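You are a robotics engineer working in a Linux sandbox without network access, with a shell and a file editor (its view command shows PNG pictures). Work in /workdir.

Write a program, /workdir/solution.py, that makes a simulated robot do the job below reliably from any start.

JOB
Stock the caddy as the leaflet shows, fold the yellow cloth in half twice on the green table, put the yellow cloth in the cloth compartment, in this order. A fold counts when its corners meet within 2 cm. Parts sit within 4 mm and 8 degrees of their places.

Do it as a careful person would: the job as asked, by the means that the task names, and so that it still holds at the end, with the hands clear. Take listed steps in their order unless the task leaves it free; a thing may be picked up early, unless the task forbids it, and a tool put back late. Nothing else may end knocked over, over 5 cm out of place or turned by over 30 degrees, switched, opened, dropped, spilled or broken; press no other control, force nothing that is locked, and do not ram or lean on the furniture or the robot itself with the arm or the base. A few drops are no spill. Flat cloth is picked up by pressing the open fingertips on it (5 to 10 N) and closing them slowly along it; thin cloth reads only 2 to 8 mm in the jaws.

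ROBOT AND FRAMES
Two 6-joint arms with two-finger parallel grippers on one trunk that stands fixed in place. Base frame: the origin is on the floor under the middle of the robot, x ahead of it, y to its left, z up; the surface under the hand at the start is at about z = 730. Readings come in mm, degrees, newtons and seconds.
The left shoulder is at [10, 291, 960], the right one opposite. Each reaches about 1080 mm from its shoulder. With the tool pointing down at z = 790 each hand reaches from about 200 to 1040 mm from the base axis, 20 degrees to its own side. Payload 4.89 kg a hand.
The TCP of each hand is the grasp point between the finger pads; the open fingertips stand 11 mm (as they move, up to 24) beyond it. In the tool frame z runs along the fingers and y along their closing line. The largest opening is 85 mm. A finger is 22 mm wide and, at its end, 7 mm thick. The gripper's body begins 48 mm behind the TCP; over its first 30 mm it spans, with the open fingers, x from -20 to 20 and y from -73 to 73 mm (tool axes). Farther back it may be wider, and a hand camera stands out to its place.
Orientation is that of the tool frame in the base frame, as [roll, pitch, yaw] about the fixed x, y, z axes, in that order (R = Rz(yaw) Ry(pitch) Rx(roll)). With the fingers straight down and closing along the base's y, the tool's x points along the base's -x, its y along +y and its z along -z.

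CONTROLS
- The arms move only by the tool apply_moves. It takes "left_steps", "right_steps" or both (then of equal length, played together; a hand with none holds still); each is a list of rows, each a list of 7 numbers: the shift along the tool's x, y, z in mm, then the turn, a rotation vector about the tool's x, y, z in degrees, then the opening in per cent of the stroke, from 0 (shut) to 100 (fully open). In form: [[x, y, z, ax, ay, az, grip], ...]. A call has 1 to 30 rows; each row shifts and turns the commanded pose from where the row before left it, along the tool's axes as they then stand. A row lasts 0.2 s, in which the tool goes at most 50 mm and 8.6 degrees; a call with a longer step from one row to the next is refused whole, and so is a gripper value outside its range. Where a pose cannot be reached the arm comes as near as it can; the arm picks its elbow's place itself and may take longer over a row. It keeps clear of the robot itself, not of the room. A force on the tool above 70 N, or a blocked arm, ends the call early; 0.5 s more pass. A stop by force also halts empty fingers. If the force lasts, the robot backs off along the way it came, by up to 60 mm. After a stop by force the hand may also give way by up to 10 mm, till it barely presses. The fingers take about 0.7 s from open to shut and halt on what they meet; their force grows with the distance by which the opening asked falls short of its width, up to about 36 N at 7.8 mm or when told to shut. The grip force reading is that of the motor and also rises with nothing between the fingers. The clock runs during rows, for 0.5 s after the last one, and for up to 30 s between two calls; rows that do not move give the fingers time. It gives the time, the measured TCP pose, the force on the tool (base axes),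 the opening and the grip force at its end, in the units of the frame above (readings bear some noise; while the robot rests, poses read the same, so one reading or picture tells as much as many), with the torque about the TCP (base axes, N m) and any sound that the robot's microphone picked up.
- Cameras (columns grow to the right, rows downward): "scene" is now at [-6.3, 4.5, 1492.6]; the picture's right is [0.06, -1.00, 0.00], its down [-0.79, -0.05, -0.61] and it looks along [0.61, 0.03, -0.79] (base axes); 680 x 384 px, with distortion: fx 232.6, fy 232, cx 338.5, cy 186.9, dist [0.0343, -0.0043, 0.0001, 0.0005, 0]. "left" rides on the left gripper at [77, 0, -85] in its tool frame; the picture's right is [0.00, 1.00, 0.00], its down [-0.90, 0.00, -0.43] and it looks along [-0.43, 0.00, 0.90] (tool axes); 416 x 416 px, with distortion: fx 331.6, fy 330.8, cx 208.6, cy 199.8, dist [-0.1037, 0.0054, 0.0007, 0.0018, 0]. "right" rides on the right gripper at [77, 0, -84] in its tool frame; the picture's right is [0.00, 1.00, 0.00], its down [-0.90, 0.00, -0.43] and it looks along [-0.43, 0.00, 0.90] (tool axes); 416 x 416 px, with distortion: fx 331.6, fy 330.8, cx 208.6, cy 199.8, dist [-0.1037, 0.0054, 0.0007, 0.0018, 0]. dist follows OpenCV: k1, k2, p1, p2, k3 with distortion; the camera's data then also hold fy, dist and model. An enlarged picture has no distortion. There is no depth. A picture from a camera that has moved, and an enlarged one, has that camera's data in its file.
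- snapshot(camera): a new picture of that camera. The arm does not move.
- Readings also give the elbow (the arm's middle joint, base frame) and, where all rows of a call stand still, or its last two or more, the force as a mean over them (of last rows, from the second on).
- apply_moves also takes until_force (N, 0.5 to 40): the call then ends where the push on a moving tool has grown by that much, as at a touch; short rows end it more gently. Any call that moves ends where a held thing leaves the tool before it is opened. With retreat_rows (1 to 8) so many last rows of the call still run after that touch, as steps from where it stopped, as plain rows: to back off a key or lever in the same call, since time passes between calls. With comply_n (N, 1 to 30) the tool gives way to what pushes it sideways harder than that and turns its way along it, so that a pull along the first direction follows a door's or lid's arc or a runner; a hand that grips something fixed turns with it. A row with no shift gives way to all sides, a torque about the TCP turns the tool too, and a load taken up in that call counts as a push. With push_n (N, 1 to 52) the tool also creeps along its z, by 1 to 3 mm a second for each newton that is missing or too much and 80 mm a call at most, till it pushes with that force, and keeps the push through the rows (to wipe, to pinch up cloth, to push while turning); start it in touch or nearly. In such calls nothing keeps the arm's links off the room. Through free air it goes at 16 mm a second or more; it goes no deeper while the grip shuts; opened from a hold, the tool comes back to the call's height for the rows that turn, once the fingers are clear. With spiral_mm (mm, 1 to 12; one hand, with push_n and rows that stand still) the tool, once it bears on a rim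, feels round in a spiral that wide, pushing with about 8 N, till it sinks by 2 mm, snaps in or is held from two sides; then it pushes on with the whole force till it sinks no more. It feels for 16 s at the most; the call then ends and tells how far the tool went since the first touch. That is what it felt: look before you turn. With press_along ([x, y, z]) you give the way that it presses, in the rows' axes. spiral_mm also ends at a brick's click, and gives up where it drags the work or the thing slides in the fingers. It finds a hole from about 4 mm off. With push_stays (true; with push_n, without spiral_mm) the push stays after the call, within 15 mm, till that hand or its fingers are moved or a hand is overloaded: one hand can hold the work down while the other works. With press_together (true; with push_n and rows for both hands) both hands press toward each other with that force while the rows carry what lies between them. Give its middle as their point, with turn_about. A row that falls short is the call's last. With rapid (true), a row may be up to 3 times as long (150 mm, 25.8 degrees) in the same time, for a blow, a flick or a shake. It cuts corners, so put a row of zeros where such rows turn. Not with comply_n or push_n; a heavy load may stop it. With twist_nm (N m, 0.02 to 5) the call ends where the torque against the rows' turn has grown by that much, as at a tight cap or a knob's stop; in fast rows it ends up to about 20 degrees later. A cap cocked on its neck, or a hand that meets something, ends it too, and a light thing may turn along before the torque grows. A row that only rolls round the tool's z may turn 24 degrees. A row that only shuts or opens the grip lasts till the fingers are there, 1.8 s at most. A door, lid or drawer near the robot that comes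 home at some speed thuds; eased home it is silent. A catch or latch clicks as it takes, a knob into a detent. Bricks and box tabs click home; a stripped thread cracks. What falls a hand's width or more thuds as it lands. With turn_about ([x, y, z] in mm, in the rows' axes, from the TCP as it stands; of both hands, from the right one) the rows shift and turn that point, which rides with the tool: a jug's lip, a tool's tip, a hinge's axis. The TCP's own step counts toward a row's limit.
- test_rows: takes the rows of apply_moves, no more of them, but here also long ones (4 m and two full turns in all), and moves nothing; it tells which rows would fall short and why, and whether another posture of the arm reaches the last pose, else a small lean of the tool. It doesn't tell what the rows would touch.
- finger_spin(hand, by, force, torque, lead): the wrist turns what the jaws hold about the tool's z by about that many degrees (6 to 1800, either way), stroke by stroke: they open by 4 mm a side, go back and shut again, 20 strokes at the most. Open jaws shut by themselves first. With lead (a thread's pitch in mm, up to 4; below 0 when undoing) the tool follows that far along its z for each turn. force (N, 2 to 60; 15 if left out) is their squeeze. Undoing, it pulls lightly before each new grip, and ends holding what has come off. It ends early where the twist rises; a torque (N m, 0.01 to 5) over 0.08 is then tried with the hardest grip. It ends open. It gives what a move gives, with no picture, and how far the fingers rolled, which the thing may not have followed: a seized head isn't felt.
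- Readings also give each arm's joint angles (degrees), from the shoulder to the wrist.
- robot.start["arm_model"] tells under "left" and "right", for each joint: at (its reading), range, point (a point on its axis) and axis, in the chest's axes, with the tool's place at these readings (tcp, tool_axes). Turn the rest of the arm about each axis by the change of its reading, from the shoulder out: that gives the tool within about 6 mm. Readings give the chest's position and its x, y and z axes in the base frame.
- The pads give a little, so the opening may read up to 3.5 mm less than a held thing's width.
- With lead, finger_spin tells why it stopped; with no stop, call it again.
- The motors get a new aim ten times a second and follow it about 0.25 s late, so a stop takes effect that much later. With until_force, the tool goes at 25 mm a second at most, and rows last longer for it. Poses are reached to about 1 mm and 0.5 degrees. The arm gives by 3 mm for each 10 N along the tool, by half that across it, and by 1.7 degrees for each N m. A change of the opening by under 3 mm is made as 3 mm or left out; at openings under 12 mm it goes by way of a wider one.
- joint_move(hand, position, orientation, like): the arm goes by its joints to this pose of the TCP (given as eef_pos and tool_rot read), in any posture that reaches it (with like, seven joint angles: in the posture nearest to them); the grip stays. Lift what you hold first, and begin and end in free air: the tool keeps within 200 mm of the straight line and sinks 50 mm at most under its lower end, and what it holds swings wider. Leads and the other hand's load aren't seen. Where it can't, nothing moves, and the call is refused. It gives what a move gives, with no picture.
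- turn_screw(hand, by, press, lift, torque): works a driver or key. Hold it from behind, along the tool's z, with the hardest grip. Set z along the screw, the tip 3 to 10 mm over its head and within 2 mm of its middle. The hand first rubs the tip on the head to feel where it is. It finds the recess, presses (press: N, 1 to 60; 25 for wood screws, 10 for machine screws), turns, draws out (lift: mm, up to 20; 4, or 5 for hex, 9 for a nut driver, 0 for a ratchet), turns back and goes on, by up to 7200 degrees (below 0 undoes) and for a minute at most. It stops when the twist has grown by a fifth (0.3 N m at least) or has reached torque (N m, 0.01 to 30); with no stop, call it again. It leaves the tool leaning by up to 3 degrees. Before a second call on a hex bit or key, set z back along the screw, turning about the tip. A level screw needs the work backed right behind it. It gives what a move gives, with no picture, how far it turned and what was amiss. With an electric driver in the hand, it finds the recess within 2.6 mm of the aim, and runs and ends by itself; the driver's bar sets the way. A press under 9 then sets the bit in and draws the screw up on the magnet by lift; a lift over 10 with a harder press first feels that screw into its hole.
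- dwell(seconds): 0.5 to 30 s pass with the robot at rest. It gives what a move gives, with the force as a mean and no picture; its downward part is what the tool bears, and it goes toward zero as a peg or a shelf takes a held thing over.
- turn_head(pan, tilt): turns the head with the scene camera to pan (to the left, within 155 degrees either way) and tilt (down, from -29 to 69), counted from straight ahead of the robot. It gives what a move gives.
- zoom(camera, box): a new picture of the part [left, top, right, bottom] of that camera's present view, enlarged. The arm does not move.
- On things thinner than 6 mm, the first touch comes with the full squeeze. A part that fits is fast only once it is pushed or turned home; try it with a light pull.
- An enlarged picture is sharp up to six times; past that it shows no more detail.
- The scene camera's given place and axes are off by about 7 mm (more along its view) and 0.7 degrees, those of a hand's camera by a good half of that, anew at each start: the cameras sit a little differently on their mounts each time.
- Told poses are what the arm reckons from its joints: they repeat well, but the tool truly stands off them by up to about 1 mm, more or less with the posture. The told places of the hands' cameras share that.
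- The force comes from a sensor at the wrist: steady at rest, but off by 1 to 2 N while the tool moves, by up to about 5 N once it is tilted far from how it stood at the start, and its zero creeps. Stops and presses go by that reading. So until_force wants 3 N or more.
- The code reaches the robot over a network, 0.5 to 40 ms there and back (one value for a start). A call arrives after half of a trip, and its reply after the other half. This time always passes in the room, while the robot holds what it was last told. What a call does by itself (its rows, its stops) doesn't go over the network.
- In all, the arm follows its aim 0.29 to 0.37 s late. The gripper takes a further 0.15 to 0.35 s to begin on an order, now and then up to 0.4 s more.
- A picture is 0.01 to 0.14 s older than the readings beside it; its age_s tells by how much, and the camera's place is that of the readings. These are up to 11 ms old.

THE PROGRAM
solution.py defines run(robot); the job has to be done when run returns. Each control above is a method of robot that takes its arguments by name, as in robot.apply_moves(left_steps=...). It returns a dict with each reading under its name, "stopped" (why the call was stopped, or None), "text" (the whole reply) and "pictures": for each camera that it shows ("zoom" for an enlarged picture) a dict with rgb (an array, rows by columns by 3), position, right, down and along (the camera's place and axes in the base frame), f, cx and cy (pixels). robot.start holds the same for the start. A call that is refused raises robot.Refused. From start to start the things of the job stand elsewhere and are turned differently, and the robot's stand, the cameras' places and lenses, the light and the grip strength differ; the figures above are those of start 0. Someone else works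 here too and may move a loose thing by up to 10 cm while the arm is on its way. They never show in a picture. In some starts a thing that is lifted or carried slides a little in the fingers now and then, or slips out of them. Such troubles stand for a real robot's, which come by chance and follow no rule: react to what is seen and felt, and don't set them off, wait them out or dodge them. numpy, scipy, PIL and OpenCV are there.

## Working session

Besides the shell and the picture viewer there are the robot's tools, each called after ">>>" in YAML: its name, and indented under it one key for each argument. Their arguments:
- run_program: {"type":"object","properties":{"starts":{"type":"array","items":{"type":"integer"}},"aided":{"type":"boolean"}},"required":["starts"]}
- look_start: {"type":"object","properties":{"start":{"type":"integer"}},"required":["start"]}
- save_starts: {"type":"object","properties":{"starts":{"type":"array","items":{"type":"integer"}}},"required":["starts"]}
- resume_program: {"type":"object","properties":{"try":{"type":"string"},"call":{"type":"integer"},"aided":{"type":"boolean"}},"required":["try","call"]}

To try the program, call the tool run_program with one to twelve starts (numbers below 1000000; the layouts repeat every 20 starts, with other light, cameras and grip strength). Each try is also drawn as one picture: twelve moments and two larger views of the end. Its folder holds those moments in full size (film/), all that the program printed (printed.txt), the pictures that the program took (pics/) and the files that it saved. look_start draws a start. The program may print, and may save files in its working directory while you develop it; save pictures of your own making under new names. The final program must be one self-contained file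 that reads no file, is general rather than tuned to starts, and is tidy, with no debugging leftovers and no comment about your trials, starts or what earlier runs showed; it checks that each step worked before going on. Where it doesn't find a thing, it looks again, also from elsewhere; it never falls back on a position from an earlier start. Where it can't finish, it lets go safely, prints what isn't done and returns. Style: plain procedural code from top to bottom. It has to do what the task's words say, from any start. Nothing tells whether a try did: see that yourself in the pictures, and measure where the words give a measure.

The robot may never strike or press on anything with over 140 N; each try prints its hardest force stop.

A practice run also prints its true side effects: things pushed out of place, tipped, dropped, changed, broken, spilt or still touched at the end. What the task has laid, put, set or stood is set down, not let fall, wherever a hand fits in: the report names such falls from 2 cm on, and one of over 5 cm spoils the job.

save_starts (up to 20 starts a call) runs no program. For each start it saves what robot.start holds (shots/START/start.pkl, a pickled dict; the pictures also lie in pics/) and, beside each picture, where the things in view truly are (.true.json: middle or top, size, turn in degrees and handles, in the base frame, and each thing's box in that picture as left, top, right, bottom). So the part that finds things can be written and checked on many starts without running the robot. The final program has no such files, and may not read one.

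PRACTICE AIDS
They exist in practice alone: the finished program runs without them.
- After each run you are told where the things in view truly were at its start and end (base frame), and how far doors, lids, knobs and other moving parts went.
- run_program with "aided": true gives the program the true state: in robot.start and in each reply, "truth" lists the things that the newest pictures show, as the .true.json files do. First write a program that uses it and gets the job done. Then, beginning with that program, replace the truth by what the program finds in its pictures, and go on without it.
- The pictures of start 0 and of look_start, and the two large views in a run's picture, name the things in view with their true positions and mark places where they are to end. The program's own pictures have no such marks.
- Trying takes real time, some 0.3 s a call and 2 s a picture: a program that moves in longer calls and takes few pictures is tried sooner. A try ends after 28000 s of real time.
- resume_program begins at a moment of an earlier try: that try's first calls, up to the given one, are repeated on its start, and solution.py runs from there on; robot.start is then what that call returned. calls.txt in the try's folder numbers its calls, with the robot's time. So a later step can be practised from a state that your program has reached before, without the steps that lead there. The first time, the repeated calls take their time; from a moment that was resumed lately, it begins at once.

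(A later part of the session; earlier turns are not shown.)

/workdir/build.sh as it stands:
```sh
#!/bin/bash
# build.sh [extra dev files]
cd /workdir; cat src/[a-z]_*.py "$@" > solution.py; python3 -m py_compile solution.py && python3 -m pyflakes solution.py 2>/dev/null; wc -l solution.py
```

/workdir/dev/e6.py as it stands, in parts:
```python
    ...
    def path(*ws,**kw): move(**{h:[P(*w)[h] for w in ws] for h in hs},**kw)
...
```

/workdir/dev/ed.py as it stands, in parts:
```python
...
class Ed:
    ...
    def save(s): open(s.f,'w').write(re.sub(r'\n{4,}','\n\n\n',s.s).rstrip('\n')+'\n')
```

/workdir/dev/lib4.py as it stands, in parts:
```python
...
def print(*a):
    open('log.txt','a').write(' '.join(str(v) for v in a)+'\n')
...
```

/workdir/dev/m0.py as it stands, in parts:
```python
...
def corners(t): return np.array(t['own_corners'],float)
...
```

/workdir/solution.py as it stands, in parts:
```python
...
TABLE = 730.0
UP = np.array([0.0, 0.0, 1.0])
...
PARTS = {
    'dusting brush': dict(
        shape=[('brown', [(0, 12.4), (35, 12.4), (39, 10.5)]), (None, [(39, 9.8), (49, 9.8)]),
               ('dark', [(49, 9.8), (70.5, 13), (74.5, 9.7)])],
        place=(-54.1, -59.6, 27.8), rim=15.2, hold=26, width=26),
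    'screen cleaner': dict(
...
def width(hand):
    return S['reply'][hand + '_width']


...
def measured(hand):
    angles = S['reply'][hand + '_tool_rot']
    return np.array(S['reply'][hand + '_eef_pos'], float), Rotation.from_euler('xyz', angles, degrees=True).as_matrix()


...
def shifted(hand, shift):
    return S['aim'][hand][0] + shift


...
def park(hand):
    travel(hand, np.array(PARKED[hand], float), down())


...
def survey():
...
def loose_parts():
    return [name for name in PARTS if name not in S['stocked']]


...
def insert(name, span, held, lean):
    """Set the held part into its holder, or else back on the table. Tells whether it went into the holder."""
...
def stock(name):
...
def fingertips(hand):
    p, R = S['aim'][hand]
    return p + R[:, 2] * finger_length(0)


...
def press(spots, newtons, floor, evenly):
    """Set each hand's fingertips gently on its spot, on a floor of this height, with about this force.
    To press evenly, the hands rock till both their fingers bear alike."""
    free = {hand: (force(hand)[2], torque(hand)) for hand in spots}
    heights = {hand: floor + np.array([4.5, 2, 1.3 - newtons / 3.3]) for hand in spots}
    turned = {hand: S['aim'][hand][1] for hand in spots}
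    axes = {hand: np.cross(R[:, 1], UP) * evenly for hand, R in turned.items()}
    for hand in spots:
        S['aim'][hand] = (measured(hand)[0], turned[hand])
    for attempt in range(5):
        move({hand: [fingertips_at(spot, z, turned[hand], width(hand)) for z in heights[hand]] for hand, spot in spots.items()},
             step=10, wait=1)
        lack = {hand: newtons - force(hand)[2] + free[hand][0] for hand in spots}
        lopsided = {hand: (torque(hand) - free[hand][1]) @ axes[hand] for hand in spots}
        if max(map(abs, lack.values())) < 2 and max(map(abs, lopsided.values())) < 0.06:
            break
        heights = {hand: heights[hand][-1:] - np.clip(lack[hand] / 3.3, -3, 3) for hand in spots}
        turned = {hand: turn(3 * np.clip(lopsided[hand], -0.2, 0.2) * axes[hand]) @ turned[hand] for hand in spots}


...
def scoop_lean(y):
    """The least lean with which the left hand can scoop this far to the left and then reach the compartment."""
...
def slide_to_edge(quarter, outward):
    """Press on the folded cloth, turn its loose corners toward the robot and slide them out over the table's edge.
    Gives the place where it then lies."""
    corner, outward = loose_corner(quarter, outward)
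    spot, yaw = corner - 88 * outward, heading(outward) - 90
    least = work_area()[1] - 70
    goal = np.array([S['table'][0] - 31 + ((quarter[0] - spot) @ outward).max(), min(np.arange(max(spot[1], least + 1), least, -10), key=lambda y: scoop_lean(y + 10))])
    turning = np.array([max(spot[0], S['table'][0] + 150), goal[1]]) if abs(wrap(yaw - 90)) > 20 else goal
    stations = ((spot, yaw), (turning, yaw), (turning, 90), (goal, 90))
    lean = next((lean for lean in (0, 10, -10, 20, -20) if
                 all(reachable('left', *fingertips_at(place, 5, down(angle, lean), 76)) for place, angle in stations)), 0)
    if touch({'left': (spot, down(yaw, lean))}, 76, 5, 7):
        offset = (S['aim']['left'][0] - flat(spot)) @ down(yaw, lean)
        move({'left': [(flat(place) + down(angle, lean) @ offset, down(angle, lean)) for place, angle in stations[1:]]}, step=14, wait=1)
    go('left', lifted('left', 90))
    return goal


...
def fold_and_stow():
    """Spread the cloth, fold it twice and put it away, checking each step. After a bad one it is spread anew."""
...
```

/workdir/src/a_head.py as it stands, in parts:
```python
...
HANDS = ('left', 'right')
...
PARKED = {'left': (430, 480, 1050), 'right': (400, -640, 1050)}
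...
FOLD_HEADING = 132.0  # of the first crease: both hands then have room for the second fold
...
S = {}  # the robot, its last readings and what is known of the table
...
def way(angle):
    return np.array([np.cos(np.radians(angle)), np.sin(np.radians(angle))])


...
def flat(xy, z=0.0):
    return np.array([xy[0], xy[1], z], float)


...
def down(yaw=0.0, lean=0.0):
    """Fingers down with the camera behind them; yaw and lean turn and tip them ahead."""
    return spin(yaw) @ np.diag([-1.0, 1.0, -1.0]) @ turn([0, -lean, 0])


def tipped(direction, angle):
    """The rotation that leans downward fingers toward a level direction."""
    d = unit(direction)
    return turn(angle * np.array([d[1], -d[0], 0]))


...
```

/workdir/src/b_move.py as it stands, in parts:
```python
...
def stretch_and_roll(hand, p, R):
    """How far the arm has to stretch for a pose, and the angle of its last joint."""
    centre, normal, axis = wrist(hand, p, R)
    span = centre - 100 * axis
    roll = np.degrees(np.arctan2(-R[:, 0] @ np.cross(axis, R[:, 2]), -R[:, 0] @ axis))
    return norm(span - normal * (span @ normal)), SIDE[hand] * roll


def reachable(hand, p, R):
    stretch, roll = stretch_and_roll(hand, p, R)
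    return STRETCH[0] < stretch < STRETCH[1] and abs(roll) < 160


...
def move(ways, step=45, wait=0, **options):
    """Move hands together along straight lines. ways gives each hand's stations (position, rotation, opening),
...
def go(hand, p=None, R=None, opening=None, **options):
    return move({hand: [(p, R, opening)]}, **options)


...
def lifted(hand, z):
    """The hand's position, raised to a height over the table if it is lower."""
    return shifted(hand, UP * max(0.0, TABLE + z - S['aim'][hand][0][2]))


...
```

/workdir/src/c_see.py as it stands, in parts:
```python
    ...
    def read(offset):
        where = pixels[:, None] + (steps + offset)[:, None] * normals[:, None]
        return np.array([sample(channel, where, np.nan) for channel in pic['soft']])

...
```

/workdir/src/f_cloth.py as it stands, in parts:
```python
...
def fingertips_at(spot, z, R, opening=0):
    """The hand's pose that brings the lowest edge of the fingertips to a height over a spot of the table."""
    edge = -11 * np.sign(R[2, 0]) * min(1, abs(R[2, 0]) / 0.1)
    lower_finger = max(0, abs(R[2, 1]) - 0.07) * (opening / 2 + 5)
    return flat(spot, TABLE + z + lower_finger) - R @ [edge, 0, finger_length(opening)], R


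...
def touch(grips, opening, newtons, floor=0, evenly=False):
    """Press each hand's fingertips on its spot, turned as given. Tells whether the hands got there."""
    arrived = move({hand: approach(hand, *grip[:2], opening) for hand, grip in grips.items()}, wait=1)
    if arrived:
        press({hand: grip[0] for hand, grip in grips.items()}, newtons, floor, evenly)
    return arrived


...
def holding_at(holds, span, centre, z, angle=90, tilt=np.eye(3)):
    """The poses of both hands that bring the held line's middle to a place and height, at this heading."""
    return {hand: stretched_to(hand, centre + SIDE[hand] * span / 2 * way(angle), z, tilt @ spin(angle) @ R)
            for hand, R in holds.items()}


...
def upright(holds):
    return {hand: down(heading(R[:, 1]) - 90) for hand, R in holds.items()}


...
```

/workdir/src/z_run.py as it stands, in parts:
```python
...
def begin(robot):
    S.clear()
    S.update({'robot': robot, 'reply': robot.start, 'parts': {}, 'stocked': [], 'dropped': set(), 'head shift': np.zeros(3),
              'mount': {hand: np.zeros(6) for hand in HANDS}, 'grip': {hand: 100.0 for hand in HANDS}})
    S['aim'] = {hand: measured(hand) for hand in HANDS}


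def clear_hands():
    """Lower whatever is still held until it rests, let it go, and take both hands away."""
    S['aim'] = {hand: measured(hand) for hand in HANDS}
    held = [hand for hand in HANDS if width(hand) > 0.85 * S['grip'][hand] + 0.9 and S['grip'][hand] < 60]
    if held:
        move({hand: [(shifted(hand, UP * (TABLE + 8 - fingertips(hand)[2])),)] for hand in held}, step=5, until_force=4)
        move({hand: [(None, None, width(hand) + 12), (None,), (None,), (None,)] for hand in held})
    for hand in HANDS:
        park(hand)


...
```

```bash
cd /workdir && cat > dev/r_jit.py <<'E'

def run(robot):
    begin(robot)
    import os
    k=int(abs(robot.start['pictures']['scene']['f'])*1000+robot.start['pictures']['scene']['rgb'].sum())%1000
    combos=[(y,l,s) for y in (0,43,90,-90,-137) for l in (0,-12,-22,12,22) for s in ((425,400),)]
    combos=[c for c in combos if reachable('left',*fingertips_at(np.array(c[2],float),0,down(c[0],c[1]),28))]
    rng=np.random.default_rng(k); rng.shuffle(combos:=list(combos))
    move({hand: [(PARKED[hand], down(), 85)] for hand in HANDS}, wait=1)
    _c=globals()['call']; L=[]
    def cc(control,**kw):
        r=_c(control,**kw); L.append((round(r['left_ft_force'][2]),'S' if r['stopped'] else '')); return r
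    globals()['call']=cc
    for y,l,s in combos:
        if S['reply']['time']>62: break
        s=np.array(s,float); R=down(y,l); del L[:]
        touch({'left':(s,R)},28,6)
        print('J',y,l,'str %.0f'%stretch_and_roll('left',*fingertips_at(s,0,R,28))[0],' '.join(f'{a}{b}' for a,b in L),np.round(S['reply']['left_joint angles']).astype(int).tolist())
        go('left',lifted('left',110))
E
./build.sh dev/r_jit.py
```

```text
1866 solution.py
```

>>> run_program:
  starts: [11,31,51,71,91,111]
  aided: true

```text
start 11: the program ran to its end; ended at 64 s after 28 calls; force stops 0; side effects: none; picture: runs/075_start11/film.png
truly, at the start (base frame, mm): contact spray can middle [720.0, -187.0, 778.0], turned 178.0 degrees; screen cleaner middle [635.0, -388.0, 775.0], turned -154.0 degrees; dusting brush middle [791.0, -225.0, 768.0], turned 110.0 degrees; solder dispenser middle [547.0, -234.0, 761.0], turned 74.0 degrees; heat paste middle [492.0, -269.0, 749.0], turned -49.0 degrees; orange tape roll middle [490.0, -379.0, 739.0], turned 105.0 degrees; fuse pack middle [658.0, -212.0, 745.0], turned -158.0 degrees; yellow cloth middle [625.0, 322.0, 746.0], its own corners [[528.0, 359.0, 733.0], [579.0, 323.0, 731.0], [692.0, 241.0, 731.0], [642.0, 381.0, 734.0]], 24% lying open; green table top [698.0, 127.0, 730.0], turned -90.0 degrees; cloth compartment top [619.0, -40.0, 736.0], turned -90.0 degrees; grey caddy middle [553.0, -40.0, 744.0], turned -90.0 degrees; leaflet middle [843.0, 78.0, 863.0], turned -91.0 degrees
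truly, at the end (base frame, mm): contact spray can middle [720.0, -187.0, 778.0], turned 178.0 degrees; screen cleaner middle [635.0, -388.0, 775.0], turned -154.0 degrees; dusting brush middle [791.0, -225.0, 768.0], turned 110.0 degrees; solder dispenser middle [547.0, -234.0, 761.0], turned 74.0 degrees; heat paste middle [492.0, -269.0, 749.0], turned -49.0 degrees; orange tape roll middle [490.0, -379.0, 739.0], turned 105.0 degrees; fuse pack middle [658.0, -212.0, 745.0], turned -158.0 degrees; yellow cloth middle [625.0, 322.0, 746.0], its own corners [[528.0, 359.0, 733.0], [579.0, 323.0, 731.0], [692.0, 241.0, 731.0], [642.0, 381.0, 734.0]], 24% lying open; green table top [698.0, 127.0, 730.0], turned -90.0 degrees; cloth compartment top [619.0, -40.0, 736.0], turned -90.0 degrees; folded blue t-shirt middle [588.0, -652.0, 759.0], turned -89.0 degrees; folded blue t-shirt middle [584.0, -662.0, 739.0], turned -91.0 degrees
J -90 12 str 244 1 4 8 [-25, 15, 0, 146, 155, 79, -116]
J -137 -22 str 186 -1 1 5 [-10, 27, 0, 154, 200, 102, -150]
J 43 12 str 211 -1 2 5 [-15, 20, 0, 150, 181, 96, 28]
J -137 12 str 281 1 5 8 [-21, 16, 0, 140, 145, 86, -159]
J 90 0 str 243 -1 0 4 [-18, 16, 0, 146, 162, 90, 72]
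J 90 22 str 257 -1 1 5 [-4, 21, 0, 144, 166, 112, 86]
J 0 12 str 194 -1 4 [-21, 19, 0, 153, 184, 86, -21]

start 31: the program ran to its end; ended at 64 s after 33 calls; force stops 0; side effects: none; picture: runs/075_start31/film.png
truly, at the start (base frame, mm): contact spray can middle [720.0, -187.0, 778.0], turned 178.0 degrees; screen cleaner middle [635.0, -388.0, 775.0], turned -154.0 degrees; dusting brush middle [791.0, -225.0, 768.0], turned 110.0 degrees; solder dispenser middle [547.0, -234.0, 761.0], turned 74.0 degrees; heat paste middle [492.0, -269.0, 749.0], turned -49.0 degrees; orange tape roll middle [490.0, -379.0, 739.0], turned 105.0 degrees; fuse pack middle [658.0, -212.0, 745.0], turned -158.0 degrees; yellow cloth middle [625.0, 322.0, 746.0], its own corners [[528.0, 359.0, 733.0], [579.0, 323.0, 731.0], [692.0, 241.0, 731.0], [642.0, 381.0, 734.0]], 24% lying open; green table top [698.0, 127.0, 730.0], turned -90.0 degrees; cloth compartment top [619.0, -40.0, 736.0], turned -90.0 degrees; leaflet middle [843.0, 78.0, 863.0], turned -91.0 degrees; folded blue t-shirt middle [588.0, -652.0, 759.0], turned -89.0 degrees; folded blue t-shirt middle [584.0, -662.0, 739.0], turned -91.0 degrees; grey caddy middle [553.0, -40.0, 744.0], turned -90.0 degrees
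truly, at the end (base frame, mm): contact spray can middle [720.0, -187.0, 778.0], turned 178.0 degrees; screen cleaner middle [635.0, -388.0, 775.0], turned -154.0 degrees; dusting brush middle [791.0, -225.0, 768.0], turned 110.0 degrees; solder dispenser middle [547.0, -234.0, 761.0], turned 74.0 degrees; heat paste middle [492.0, -269.0, 749.0], turned -49.0 degrees; orange tape roll middle [490.0, -379.0, 739.0], turned 105.0 degrees; fuse pack middle [658.0, -212.0, 745.0], turned -158.0 degrees; yellow cloth middle [625.0, 322.0, 746.0], its own corners [[528.0, 359.0, 733.0], [579.0, 323.0, 731.0], [692.0, 241.0, 731.0], [642.0, 381.0, 734.0]], 24% lying open; green table top [698.0, 127.0, 730.0], turned -90.0 degrees; cloth compartment top [619.0, -40.0, 736.0], turned -90.0 degrees; folded blue t-shirt middle [588.0, -652.0, 759.0], turned -89.0 degrees; folded blue t-shirt middle [584.0, -662.0, 739.0], turned -91.0 degrees; green drive module middle [453.0, 770.0, 741.0], turned -90.0 degrees
J -90 -22 str 257 1 1 6 [-4, 21, 0, 143, 166, 112, -94]
J -137 -22 str 186 0 2 6 [-10, 27, 0, 154, 200, 102, -150]
J -90 22 str 252 0 3 7 [-32, 16, 0, 144, 148, 71, -124]
J -90 12 str 244 0 4 4 6 [-25, 15, 0, 145, 155, 79, -116]
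J 0 0 str 243 1 4 7 [-18, 16, 0, 146, 162, 90, -18]
J 0 12 str 194 1 5 [-21, 19, 0, 153, 183, 86, -20]
J -137 0 str 243 1 5 7 [-18, 16, 0, 146, 162, 90, -156]
J 43 0 str 243 1 2 7 [-18, 16, 0, 146, 162, 90, 24]

start 51: the program ran to its end; ended at 67 s after 29 calls; force stops 0; side effects: none; picture: runs/075_start51/film.png
truly, at the start (base frame, mm): contact spray can middle [720.0, -187.0, 778.0], turned 178.0 degrees; screen cleaner middle [635.0, -388.0, 775.0], turned -154.0 degrees; dusting brush middle [791.0, -225.0, 768.0], turned 110.0 degrees; solder dispenser middle [547.0, -234.0, 761.0], turned 74.0 degrees; heat paste middle [492.0, -269.0, 749.0], turned -49.0 degrees; orange tape roll middle [490.0, -379.0, 739.0], turned 105.0 degrees; fuse pack middle [658.0, -212.0, 745.0], turned -158.0 degrees; yellow cloth middle [625.0, 322.0, 746.0], its own corners [[528.0, 359.0, 733.0], [579.0, 323.0, 731.0], [692.0, 241.0, 731.0], [642.0, 381.0, 734.0]], 24% lying open; green table top [698.0, 127.0, 730.0], turned -90.0 degrees; cloth compartment top [619.0, -40.0, 736.0], turned -90.0 degrees; grey caddy middle [553.0, -40.0, 744.0], turned -90.0 degrees; leaflet middle [843.0, 78.0, 863.0], turned -91.0 degrees
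truly, at the end (base frame, mm): contact spray can middle [720.0, -187.0, 778.0], turned 178.0 degrees; screen cleaner middle [635.0, -388.0, 775.0], turned -154.0 degrees; dusting brush middle [791.0, -225.0, 768.0], turned 110.0 degrees; solder dispenser middle [547.0, -234.0, 761.0], turned 74.0 degrees; heat paste middle [492.0, -269.0, 749.0], turned -49.0 degrees; orange tape roll middle [490.0, -379.0, 739.0], turned 105.0 degrees; fuse pack middle [658.0, -212.0, 745.0], turned -158.0 degrees; yellow cloth middle [625.0, 322.0, 746.0], its own corners [[528.0, 359.0, 733.0], [579.0, 323.0, 731.0], [692.0, 241.0, 731.0], [642.0, 381.0, 734.0]], 24% lying open; green table top [698.0, 127.0, 730.0], turned -90.0 degrees; cloth compartment top [619.0, -40.0, 736.0], turned -90.0 degrees; folded blue t-shirt middle [588.0, -652.0, 759.0], turned -89.0 degrees; folded blue t-shirt middle [584.0, -662.0, 739.0], turned -91.0 degrees
J 43 -12 str 281 1 2 7 [-21, 16, 0, 140, 145, 86, 22]
J -90 12 str 244 1 4 7 [-25, 15, 0, 145, 155, 79, -116]
J 43 -22 str 322 1 4 8 [-23, 19, 0, 134, 131, 83, 18]
J -137 0 str 243 0 5 [-18, 16, 0, 146, 162, 90, -156]
J 43 12 str 211 0 3 7 [-15, 20, 0, 150, 181, 96, 28]
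J -90 -22 str 257 0 3 3 6 [-4, 21, 0, 144, 166, 112, -94]
J 0 12 str 194 0 4 7 [-21, 19, 0, 153, 184, 86, -21]

start 71: the program ran to its end; ended at 67 s after 37 calls; force stops 0; side effects: none; picture: runs/075_start71/film.png
truly, at the start (base frame, mm): contact spray can middle [720.0, -187.0, 778.0], turned 178.0 degrees; screen cleaner middle [635.0, -388.0, 775.0], turned -154.0 degrees; dusting brush middle [791.0, -225.0, 768.0], turned 110.0 degrees; solder dispenser middle [547.0, -234.0, 761.0], turned 74.0 degrees; heat paste middle [492.0, -269.0, 749.0], turned -49.0 degrees; orange tape roll middle [490.0, -379.0, 739.0], turned 105.0 degrees; fuse pack middle [658.0, -212.0, 745.0], turned -158.0 degrees; yellow cloth middle [625.0, 322.0, 746.0], its own corners [[528.0, 359.0, 733.0], [579.0, 323.0, 731.0], [692.0, 241.0, 731.0], [642.0, 381.0, 734.0]], 24% lying open; green table top [698.0, 127.0, 730.0], turned -90.0 degrees; cloth compartment top [619.0, -40.0, 736.0], turned -90.0 degrees; leaflet middle [843.0, 78.0, 863.0], turned -91.0 degrees; grey caddy middle [553.0, -40.0, 744.0], turned -90.0 degrees
truly, at the end (base frame, mm): contact spray can middle [720.0, -187.0, 778.0], turned 178.0 degrees; screen cleaner middle [635.0, -388.0, 775.0], turned -154.0 degrees; dusting brush middle [791.0, -225.0, 768.0], turned 110.0 degrees; solder dispenser middle [547.0, -234.0, 761.0], turned 74.0 degrees; heat paste middle [492.0, -269.0, 749.0], turned -49.0 degrees; orange tape roll middle [490.0, -379.0, 739.0], turned 105.0 degrees; fuse pack middle [658.0, -212.0, 745.0], turned -158.0 degrees; yellow cloth middle [625.0, 322.0, 746.0], its own corners [[528.0, 359.0, 733.0], [579.0, 323.0, 731.0], [692.0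, 241.0, 731.0], [642.0, 381.0, 734.0]], 24% lying open; green table top [698.0, 127.0, 730.0], turned -90.0 degrees; cloth compartment top [619.0, -40.0, 736.0], turned -90.0 degrees; folded blue t-shirt middle [588.0, -652.0, 759.0], turned -89.0 degrees; folded blue t-shirt middle [584.0, -662.0, 739.0], turned -91.0 degrees; green drive module middle [453.0, 770.0, 741.0], turned -90.0 degrees
J 90 0 str 243 0 4 3 6 [-18, 16, 0, 146, 162, 90, 72]
J 43 12 str 211 -1 3 6 [-15, 20, 0, 150, 181, 96, 28]
J 0 12 str 194 -1 4 [-21, 19, 0, 153, 184, 86, -20]
J -90 22 str 252 0 0 7 [-32, 16, 0, 144, 148, 71, -124]
J -137 0 str 243 0 1 6 [-18, 16, 0, 146, 162, 90, -156]
J -90 -12 str 247 0 2 6 [-11, 18, 0, 145, 166, 102, -101]
J -90 -22 str 257 0 3 6 [-4, 21, 0, 143, 166, 112, -94]
J 0 -22 str 346 -1 0 6 [-14, 21, 0, 130, 129, 96, -14]
J 90 12 str 247 -1 1 6 [-11, 18, 0, 145, 166, 102, 78]

start 91: the program ran to its end; ended at 65 s after 35 calls; force stops 0; side effects: none; picture: runs/075_start91/film.png
truly, at the start (base frame, mm): contact spray can middle [720.0, -187.0, 778.0], turned 178.0 degrees; screen cleaner middle [635.0, -388.0, 775.0], turned -154.0 degrees; dusting brush middle [791.0, -225.0, 768.0], turned 110.0 degrees; solder dispenser middle [547.0, -234.0, 761.0], turned 74.0 degrees; heat paste middle [492.0, -269.0, 749.0], turned -49.0 degrees; orange tape roll middle [490.0, -379.0, 739.0], turned 105.0 degrees; fuse pack middle [658.0, -212.0, 745.0], turned -158.0 degrees; yellow cloth middle [625.0, 322.0, 746.0], its own corners [[528.0, 359.0, 733.0], [579.0, 323.0, 731.0], [692.0, 241.0, 731.0], [642.0, 381.0, 734.0]], 24% lying open; green table top [698.0, 127.0, 730.0], turned -90.0 degrees; cloth compartment top [619.0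, -40.0, 736.0], turned -90.0 degrees; leaflet middle [843.0, 78.0, 863.0], turned -91.0 degrees; grey caddy middle [553.0, -40.0, 744.0], turned -90.0 degrees
truly, at the end (base frame, mm): contact spray can middle [720.0, -187.0, 778.0], turned 178.0 degrees; screen cleaner middle [635.0, -388.0, 775.0], turned -154.0 degrees; dusting brush middle [791.0, -225.0, 768.0], turned 110.0 degrees; solder dispenser middle [547.0, -234.0, 761.0], turned 74.0 degrees; heat paste middle [492.0, -269.0, 749.0], turned -49.0 degrees; orange tape roll middle [490.0, -379.0, 739.0], turned 105.0 degrees; fuse pack middle [658.0, -212.0, 745.0], turned -158.0 degrees; yellow cloth middle [625.0, 322.0, 746.0], its own corners [[528.0, 359.0, 733.0], [579.0, 323.0, 731.0], [692.0, 241.0, 731.0], [642.0, 381.0, 734.0]], 24% lying open; green table top [698.0, 127.0, 730.0], turned -90.0 degrees; cloth compartment top [619.0, -40.0, 736.0], turned -90.0 degrees; folded blue t-shirt middle [588.0, -652.0, 759.0], turned -89.0 degrees; folded blue t-shirt middle [584.0, -662.0, 739.0], turned -91.0 degrees; green drive module middle [453.0, 770.0, 741.0], turned -90.0 degrees
J -90 -12 str 247 0 2 2 6 [-11, 18, 0, 145, 166, 102, -102]
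J -137 12 str 281 0 3 6 [-21, 16, 0, 140, 145, 86, -158]
J 43 -22 str 322 0 3 3 7 [-24, 19, 0, 134, 131, 83, 18]
J -90 12 str 244 0 3 7 [-25, 15, 0, 146, 155, 79, -116]
J 0 12 str 194 0 4 4 6 [-21, 19, 0, 153, 184, 86, -21]
J 90 -12 str 244 0 3 7 [-25, 15, 0, 145, 155, 79, 64]
J 90 12 str 247 -1 4 [-11, 18, 0, 145, 166, 102, 79]
J 90 0 str 243 0 4 7 [-18, 16, 0, 146, 162, 90, 72]

start 111: the program ran to its end; ended at 64 s after 36 calls; force stops 0; side effects: none; picture: runs/075_start111/film.png
truly, at the start (base frame, mm): contact spray can middle [720.0, -187.0, 778.0], turned 178.0 degrees; screen cleaner middle [635.0, -388.0, 775.0], turned -154.0 degrees; dusting brush middle [791.0, -225.0, 768.0], turned 110.0 degrees; solder dispenser middle [547.0, -234.0, 761.0], turned 74.0 degrees; heat paste middle [492.0, -269.0, 749.0], turned -49.0 degrees; orange tape roll middle [490.0, -379.0, 739.0], turned 105.0 degrees; fuse pack middle [658.0, -212.0, 745.0], turned -158.0 degrees; yellow cloth middle [625.0, 322.0, 746.0], its own corners [[528.0, 359.0, 733.0], [579.0, 323.0, 731.0], [692.0, 241.0, 731.0], [642.0, 381.0, 734.0]], 24% lying open; green table top [698.0, 127.0, 730.0], turned -90.0 degrees; cloth compartment top [619.0, -40.0, 736.0], turned -90.0 degrees; folded blue t-shirt middle [588.0, -652.0, 759.0], turned -89.0 degrees; folded blue t-shirt middle [584.0, -662.0, 739.0], turned -91.0 degrees; grey caddy middle [553.0, -40.0, 744.0], turned -90.0 degrees; leaflet middle [843.0, 78.0, 863.0], turned -91.0 degrees
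truly, at the end (base frame, mm): contact spray can middle [720.0, -187.0, 778.0], turned 178.0 degrees; screen cleaner middle [635.0, -388.0, 775.0], turned -154.0 degrees; dusting brush middle [791.0, -225.0, 768.0], turned 110.0 degrees; solder dispenser middle [547.0, -234.0, 761.0], turned 74.0 degrees; heat paste middle [492.0, -269.0, 749.0], turned -49.0 degrees; orange tape roll middle [490.0, -379.0, 739.0], turned 105.0 degrees; fuse pack middle [658.0, -212.0, 745.0], turned -158.0 degrees; yellow cloth middle [625.0, 322.0, 746.0], its own corners [[528.0, 359.0, 733.0], [579.0, 323.0, 731.0], [692.0, 241.0, 731.0], [642.0, 381.0, 734.0]], 24% lying open; green table top [698.0, 127.0, 730.0], turned -90.0 degrees; cloth compartment top [619.0, -40.0, 736.0], turned -90.0 degrees; folded blue t-shirt middle [588.0, -652.0, 759.0], turned -89.0 degrees; folded blue t-shirt middle [584.0, -662.0, 739.0], turned -91.0 degrees
J 43 -22 str 322 1 3 8 [-24, 18, 0, 134, 131, 83, 18]
J 0 0 str 243 1 3 7 [-18, 16, 0, 146, 162, 90, -18]
J 43 0 str 243 1 4 4 7 [-18, 16, 0, 146, 162, 90, 25]
J 0 -22 str 346 1 5 [-15, 20, 0, 130, 129, 95, -14]
J 0 -12 str 294 1 4 7 [-16, 17, 0, 138, 143, 93, -16]
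J 43 -12 str 281 1 5 [-21, 16, 0, 140, 145, 86, 22]
J 90 12 str 247 0 3 7 [-11, 18, 0, 145, 166, 102, 79]
J 90 -12 str 244 2 3 7 [-25, 15, 0, 146, 155, 79, 64]
J 0 12 str 194 1 3 7 [-21, 19, 0, 153, 183, 86, -21]
```

```bash
cd /workdir && cp -r src bak/src_075 && python3 - <<'E'
import sys; sys.path.insert(0,'dev'); from ed import Ed
e=Ed()
e.rep("""        move({hand: [fingertips_at(spot, z, turned[hand], width(hand)) for z in heights[hand]] for hand, spot in spots.items()},
             step=10, wait=1)
""","""        ways = {hand: [fingertips_at(spot, z, turned[hand], width(hand)) for z in heights[hand]] for hand, spot in spots.items()}
        if not move(ways, step=10, wait=1):
            break
""")
e.rep("""    goal = np.array([S['table'][0] - 31 + ((quarter[0] - spot) @ outward).max(), min(np.arange(max(spot[1], least + 1), least, -10), key=lambda y: scoop_lean(y + 10))])
""","""    y = min(np.arange(max(spot[1], least + 1), least, -10), key=lambda y: scoop_lean(y + 10))
    goal = np.array([S['table'][0] - 31 + ((quarter[0] - spot) @ outward).max(), y])
""")
e.save()
p='src/z_run.py'; s=open(p).read()
a=s.index('def clear_hands'); 
s=s[:a]+'''def set_down_loads():
    """Lower whatever is still held until it rests, and let it go."""
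    S['aim'] = {hand: measured(hand) for hand in HANDS}
    held = [hand for hand in HANDS if width(hand) > 0.9 * S['grip'][hand] + 0.9]
    if held:
        move({hand: [(shifted(hand, UP * (TABLE + 8 - fingertips(hand)[2])),)] for hand in held}, step=5, until_force=4)
        move({hand: [(None, None, width(hand) + 12), (None,), (None,), (None,)] for hand in held})


def run(robot):
    begin(robot)
    try:
        survey()
        for name in PARTS:
            stock(name)
        fold_and_stow()
        print('Done: the caddy is stocked, and the yellow cloth lies folded twice in its compartment.')
    except (RuntimeError, ValueError, robot.Refused) as trouble:
        set_down_loads()
        undone = [f'the {name} into its holder' for name in loose_parts()] + ['the yellow cloth folded and into its compartment']
        print(f'Stopped, because {trouble}. Not done: {"; ".join(undone)}.')
    for hand in HANDS:
        park(hand)
'''
open(p,'w').write(s)
E
./build.sh; python3 - <<'E'
import re
s=open('/workdir/solution.py').read()
for n in re.findall(r'^def (\w+)',s,re.M)+re.findall(r'^([A-Z_]+) =',s,re.M):
    if len(re.findall(r'\b'+n+r'\b',s))<2: print('unused',n)
print(max(map(len,s.split('\n'))), sum(len(l)>135 for l in s.split('\n')))
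E
cat src/c_see.py src/d_find.py | grep -n '#' ; timeout 300 python3 dev/syn.py 3 11 2>&1 | tail -12
```

```text
1849 solution.py
unused run
152 5
2:# ---------------------------------------------------------------- pictures
76:# ---------------------------------------------------------------- finding the caddy, the table and the leaflet
197:# ---------------------------------------------------------------- finding the parts
Traceback (most recent call last):
  File "/workdir/dev/syn.py", line 35, in <module>
    setup(L); W=work_area(); print('\n',L,end=': '); look=lambda p=W:step('look',lambda:look_down(p,490))
    ~~~~~^^^
  File "/workdir/dev/syn.py", line 11, in setup
    m=Mock(L,[]); begin(m); c=CAD[L]; lf={'centre':np.array([c[0]+244,c[1]+110])}; ang=0
                              ~~~^^^
KeyError: 3
```

```bash
cd /workdir && timeout 300 python3 dev/syn.py 2>&1 | tail -22 | cut -c1-220; awk 'length>135' solution.py
```

```text
 0: dir [1. 0.] f1 C4 | dy -71 lean 0 lay C1 | Traceback (most recent call last):
  File "/workdir/dev/syn.py", line 46, in <module>
    step('lookc',lambda:look_down(in_caddy([-30,0,0]),330)); look(in_caddy(COMPARTMENT)[:2]); step('clear',clear_hands)
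                                                                                                           ^^^^^^^^^^^
NameError: name 'clear_hands' is not defined
        yield min(short / 4, 6) + np.maximum(0, cuts[pair] - 5).sum() / 20 + 1.2 * held[pair].sum(), corners[pair], np.clip(2 * cuts[pair] + 10, 22, 50)
        stations = [holding_at(upright(holds), span - 3, end - back * ahead, z, FOLD_HEADING, tipped(-ahead, lean)) for back, z, lean in path]
    stations = [{hand: fingertips_at((1 - share) * (spots[hand] + 25 * ahead) + share * goals[hand], z, tipped(-ahead, lean) @ turned[hand])
        move({'left': [(flat(place) + down(angle, lean) @ offset, down(angle, lean)) for place, angle in stations[1:]]}, step=14, wait=1)
    lift = [(grip + [x, 0], z, tipped(way(0), slant) @ down(90, lean)) for x, z, slant in ((15, 45, 35), (65, 125, 17), (130, length + 80, 0))]
```

```bash
cd /workdir && sed -i "s/step('clear',clear_hands)/step('clear',lambda:[set_down_loads()]+[park(h) for h in HANDS])/" dev/syn.py && python3 - <<'E'
import sys; sys.path.insert(0,'dev'); from ed import Ed
e=Ed()
e.rep("""        yield min(short / 4, 6) + np.maximum(0, cuts[pair] - 5).sum() / 20 + 1.2 * held[pair].sum(), corners[pair], np.clip(2 * cuts[pair] + 10, 22, 50)
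""","""        cost = min(short / 4, 6) + np.maximum(0, cuts[pair] - 5).sum() / 20 + 1.2 * held[pair].sum()
        yield cost, corners[pair], np.clip(2 * cuts[pair] + 10, 22, 50)
""")
e.rep("""        stations = [holding_at(upright(holds), span - 3, end - back * ahead, z, FOLD_HEADING, tipped(-ahead, lean)) for back, z, lean in path]
""","""        stations = [holding_at(upright(holds), span - 3, end - back * ahead, z, FOLD_HEADING, tipped(-ahead, lean))
                    for back, z, lean in path]
""")
e.rep("""    stations = [{hand: fingertips_at((1 - share) * (spots[hand] + 25 * ahead) + share * goals[hand], z, tipped(-ahead, lean) @ turned[hand])
                 for hand in HANDS} for share, z, lean in arc]
""","""    starts = {hand: spots[hand] + 25 * ahead for hand in HANDS}
    stations = [{hand: fingertips_at((1 - share) * starts[hand] + share * goals[hand], z, tipped(-ahead, lean) @ turned[hand])
                 for hand in HANDS} for share, z, lean in arc]
""")
e.rep("""        move({'left': [(flat(place) + down(angle, lean) @ offset, down(angle, lean)) for place, angle in stations[1:]]}, step=14, wait=1)
""","""        sliding = [(flat(place) + down(angle, lean) @ offset, down(angle, lean)) for place, angle in stations[1:]]
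        move({'left': sliding}, step=14, wait=1)
""")
e.rep("""    lift = [(grip + [x, 0], z, tipped(way(0), slant) @ down(90, lean)) for x, z, slant in ((15, 45, 35), (65, 125, 17), (130, length + 80, 0))]
""","""    lift = [(grip + [x, 0], z, tipped(way(0), slant) @ down(90, lean))
            for x, z, slant in ((15, 45, 35), (65, 125, 17), (130, length + 80, 0))]
""")
e.save()
E
./build.sh; timeout 300 python3 dev/syn.py 2>&1 | tail -22 | cut -c1-220
```

```text
1854 solution.py

 0: dir [1. 0.] f1 C4 | dy -71 lean 0 lay C1 | 
 1: dir [1. 0.] f1 C4 | dy -61 lean 0 lay C1 | 
 2: dir [ 1. -0.] f1 C4 | dy -121 lean 0 lay C1 | 
 5: dir [1. 0.] edge far809 | look far820 | look far812 | f1 C4 | dy -1 lean 0 lay C1 | 
 8: dir [1. 0.] f1 C4 | dy -61 lean 0 lay C1 | 
 9: dir [1. 0.] look far810 | f1 C4 | dy 8 lean 18 lay C-11 | 
 10: dir [ 1. -0.] f1 C4 | dy 8 lean 12 lay C-10 | lookc far811 | 
 11: dir [ 1. -0.] f1 C4 | dy -161 lean 12 lay C-10 | 
 13: dir [1. 0.] look far813 | look far815 | f1 far819 | dy 8 lean 6 lay C-10 | 
 15: dir [ 1. -0.] f1 C4 | f2 roll166 | dy -161 lean 24 lay C-11 | 
 16: dir [1. 0.] edge far806 | look far819 | look far821 | f1 C4 | dy -111 lean 0 lay C1 | 
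 18: dir [1. 0.] look far807 | look far806 | f1 C7 | dy 8 lean 6 lay C-10 | lookc far806 | 
```

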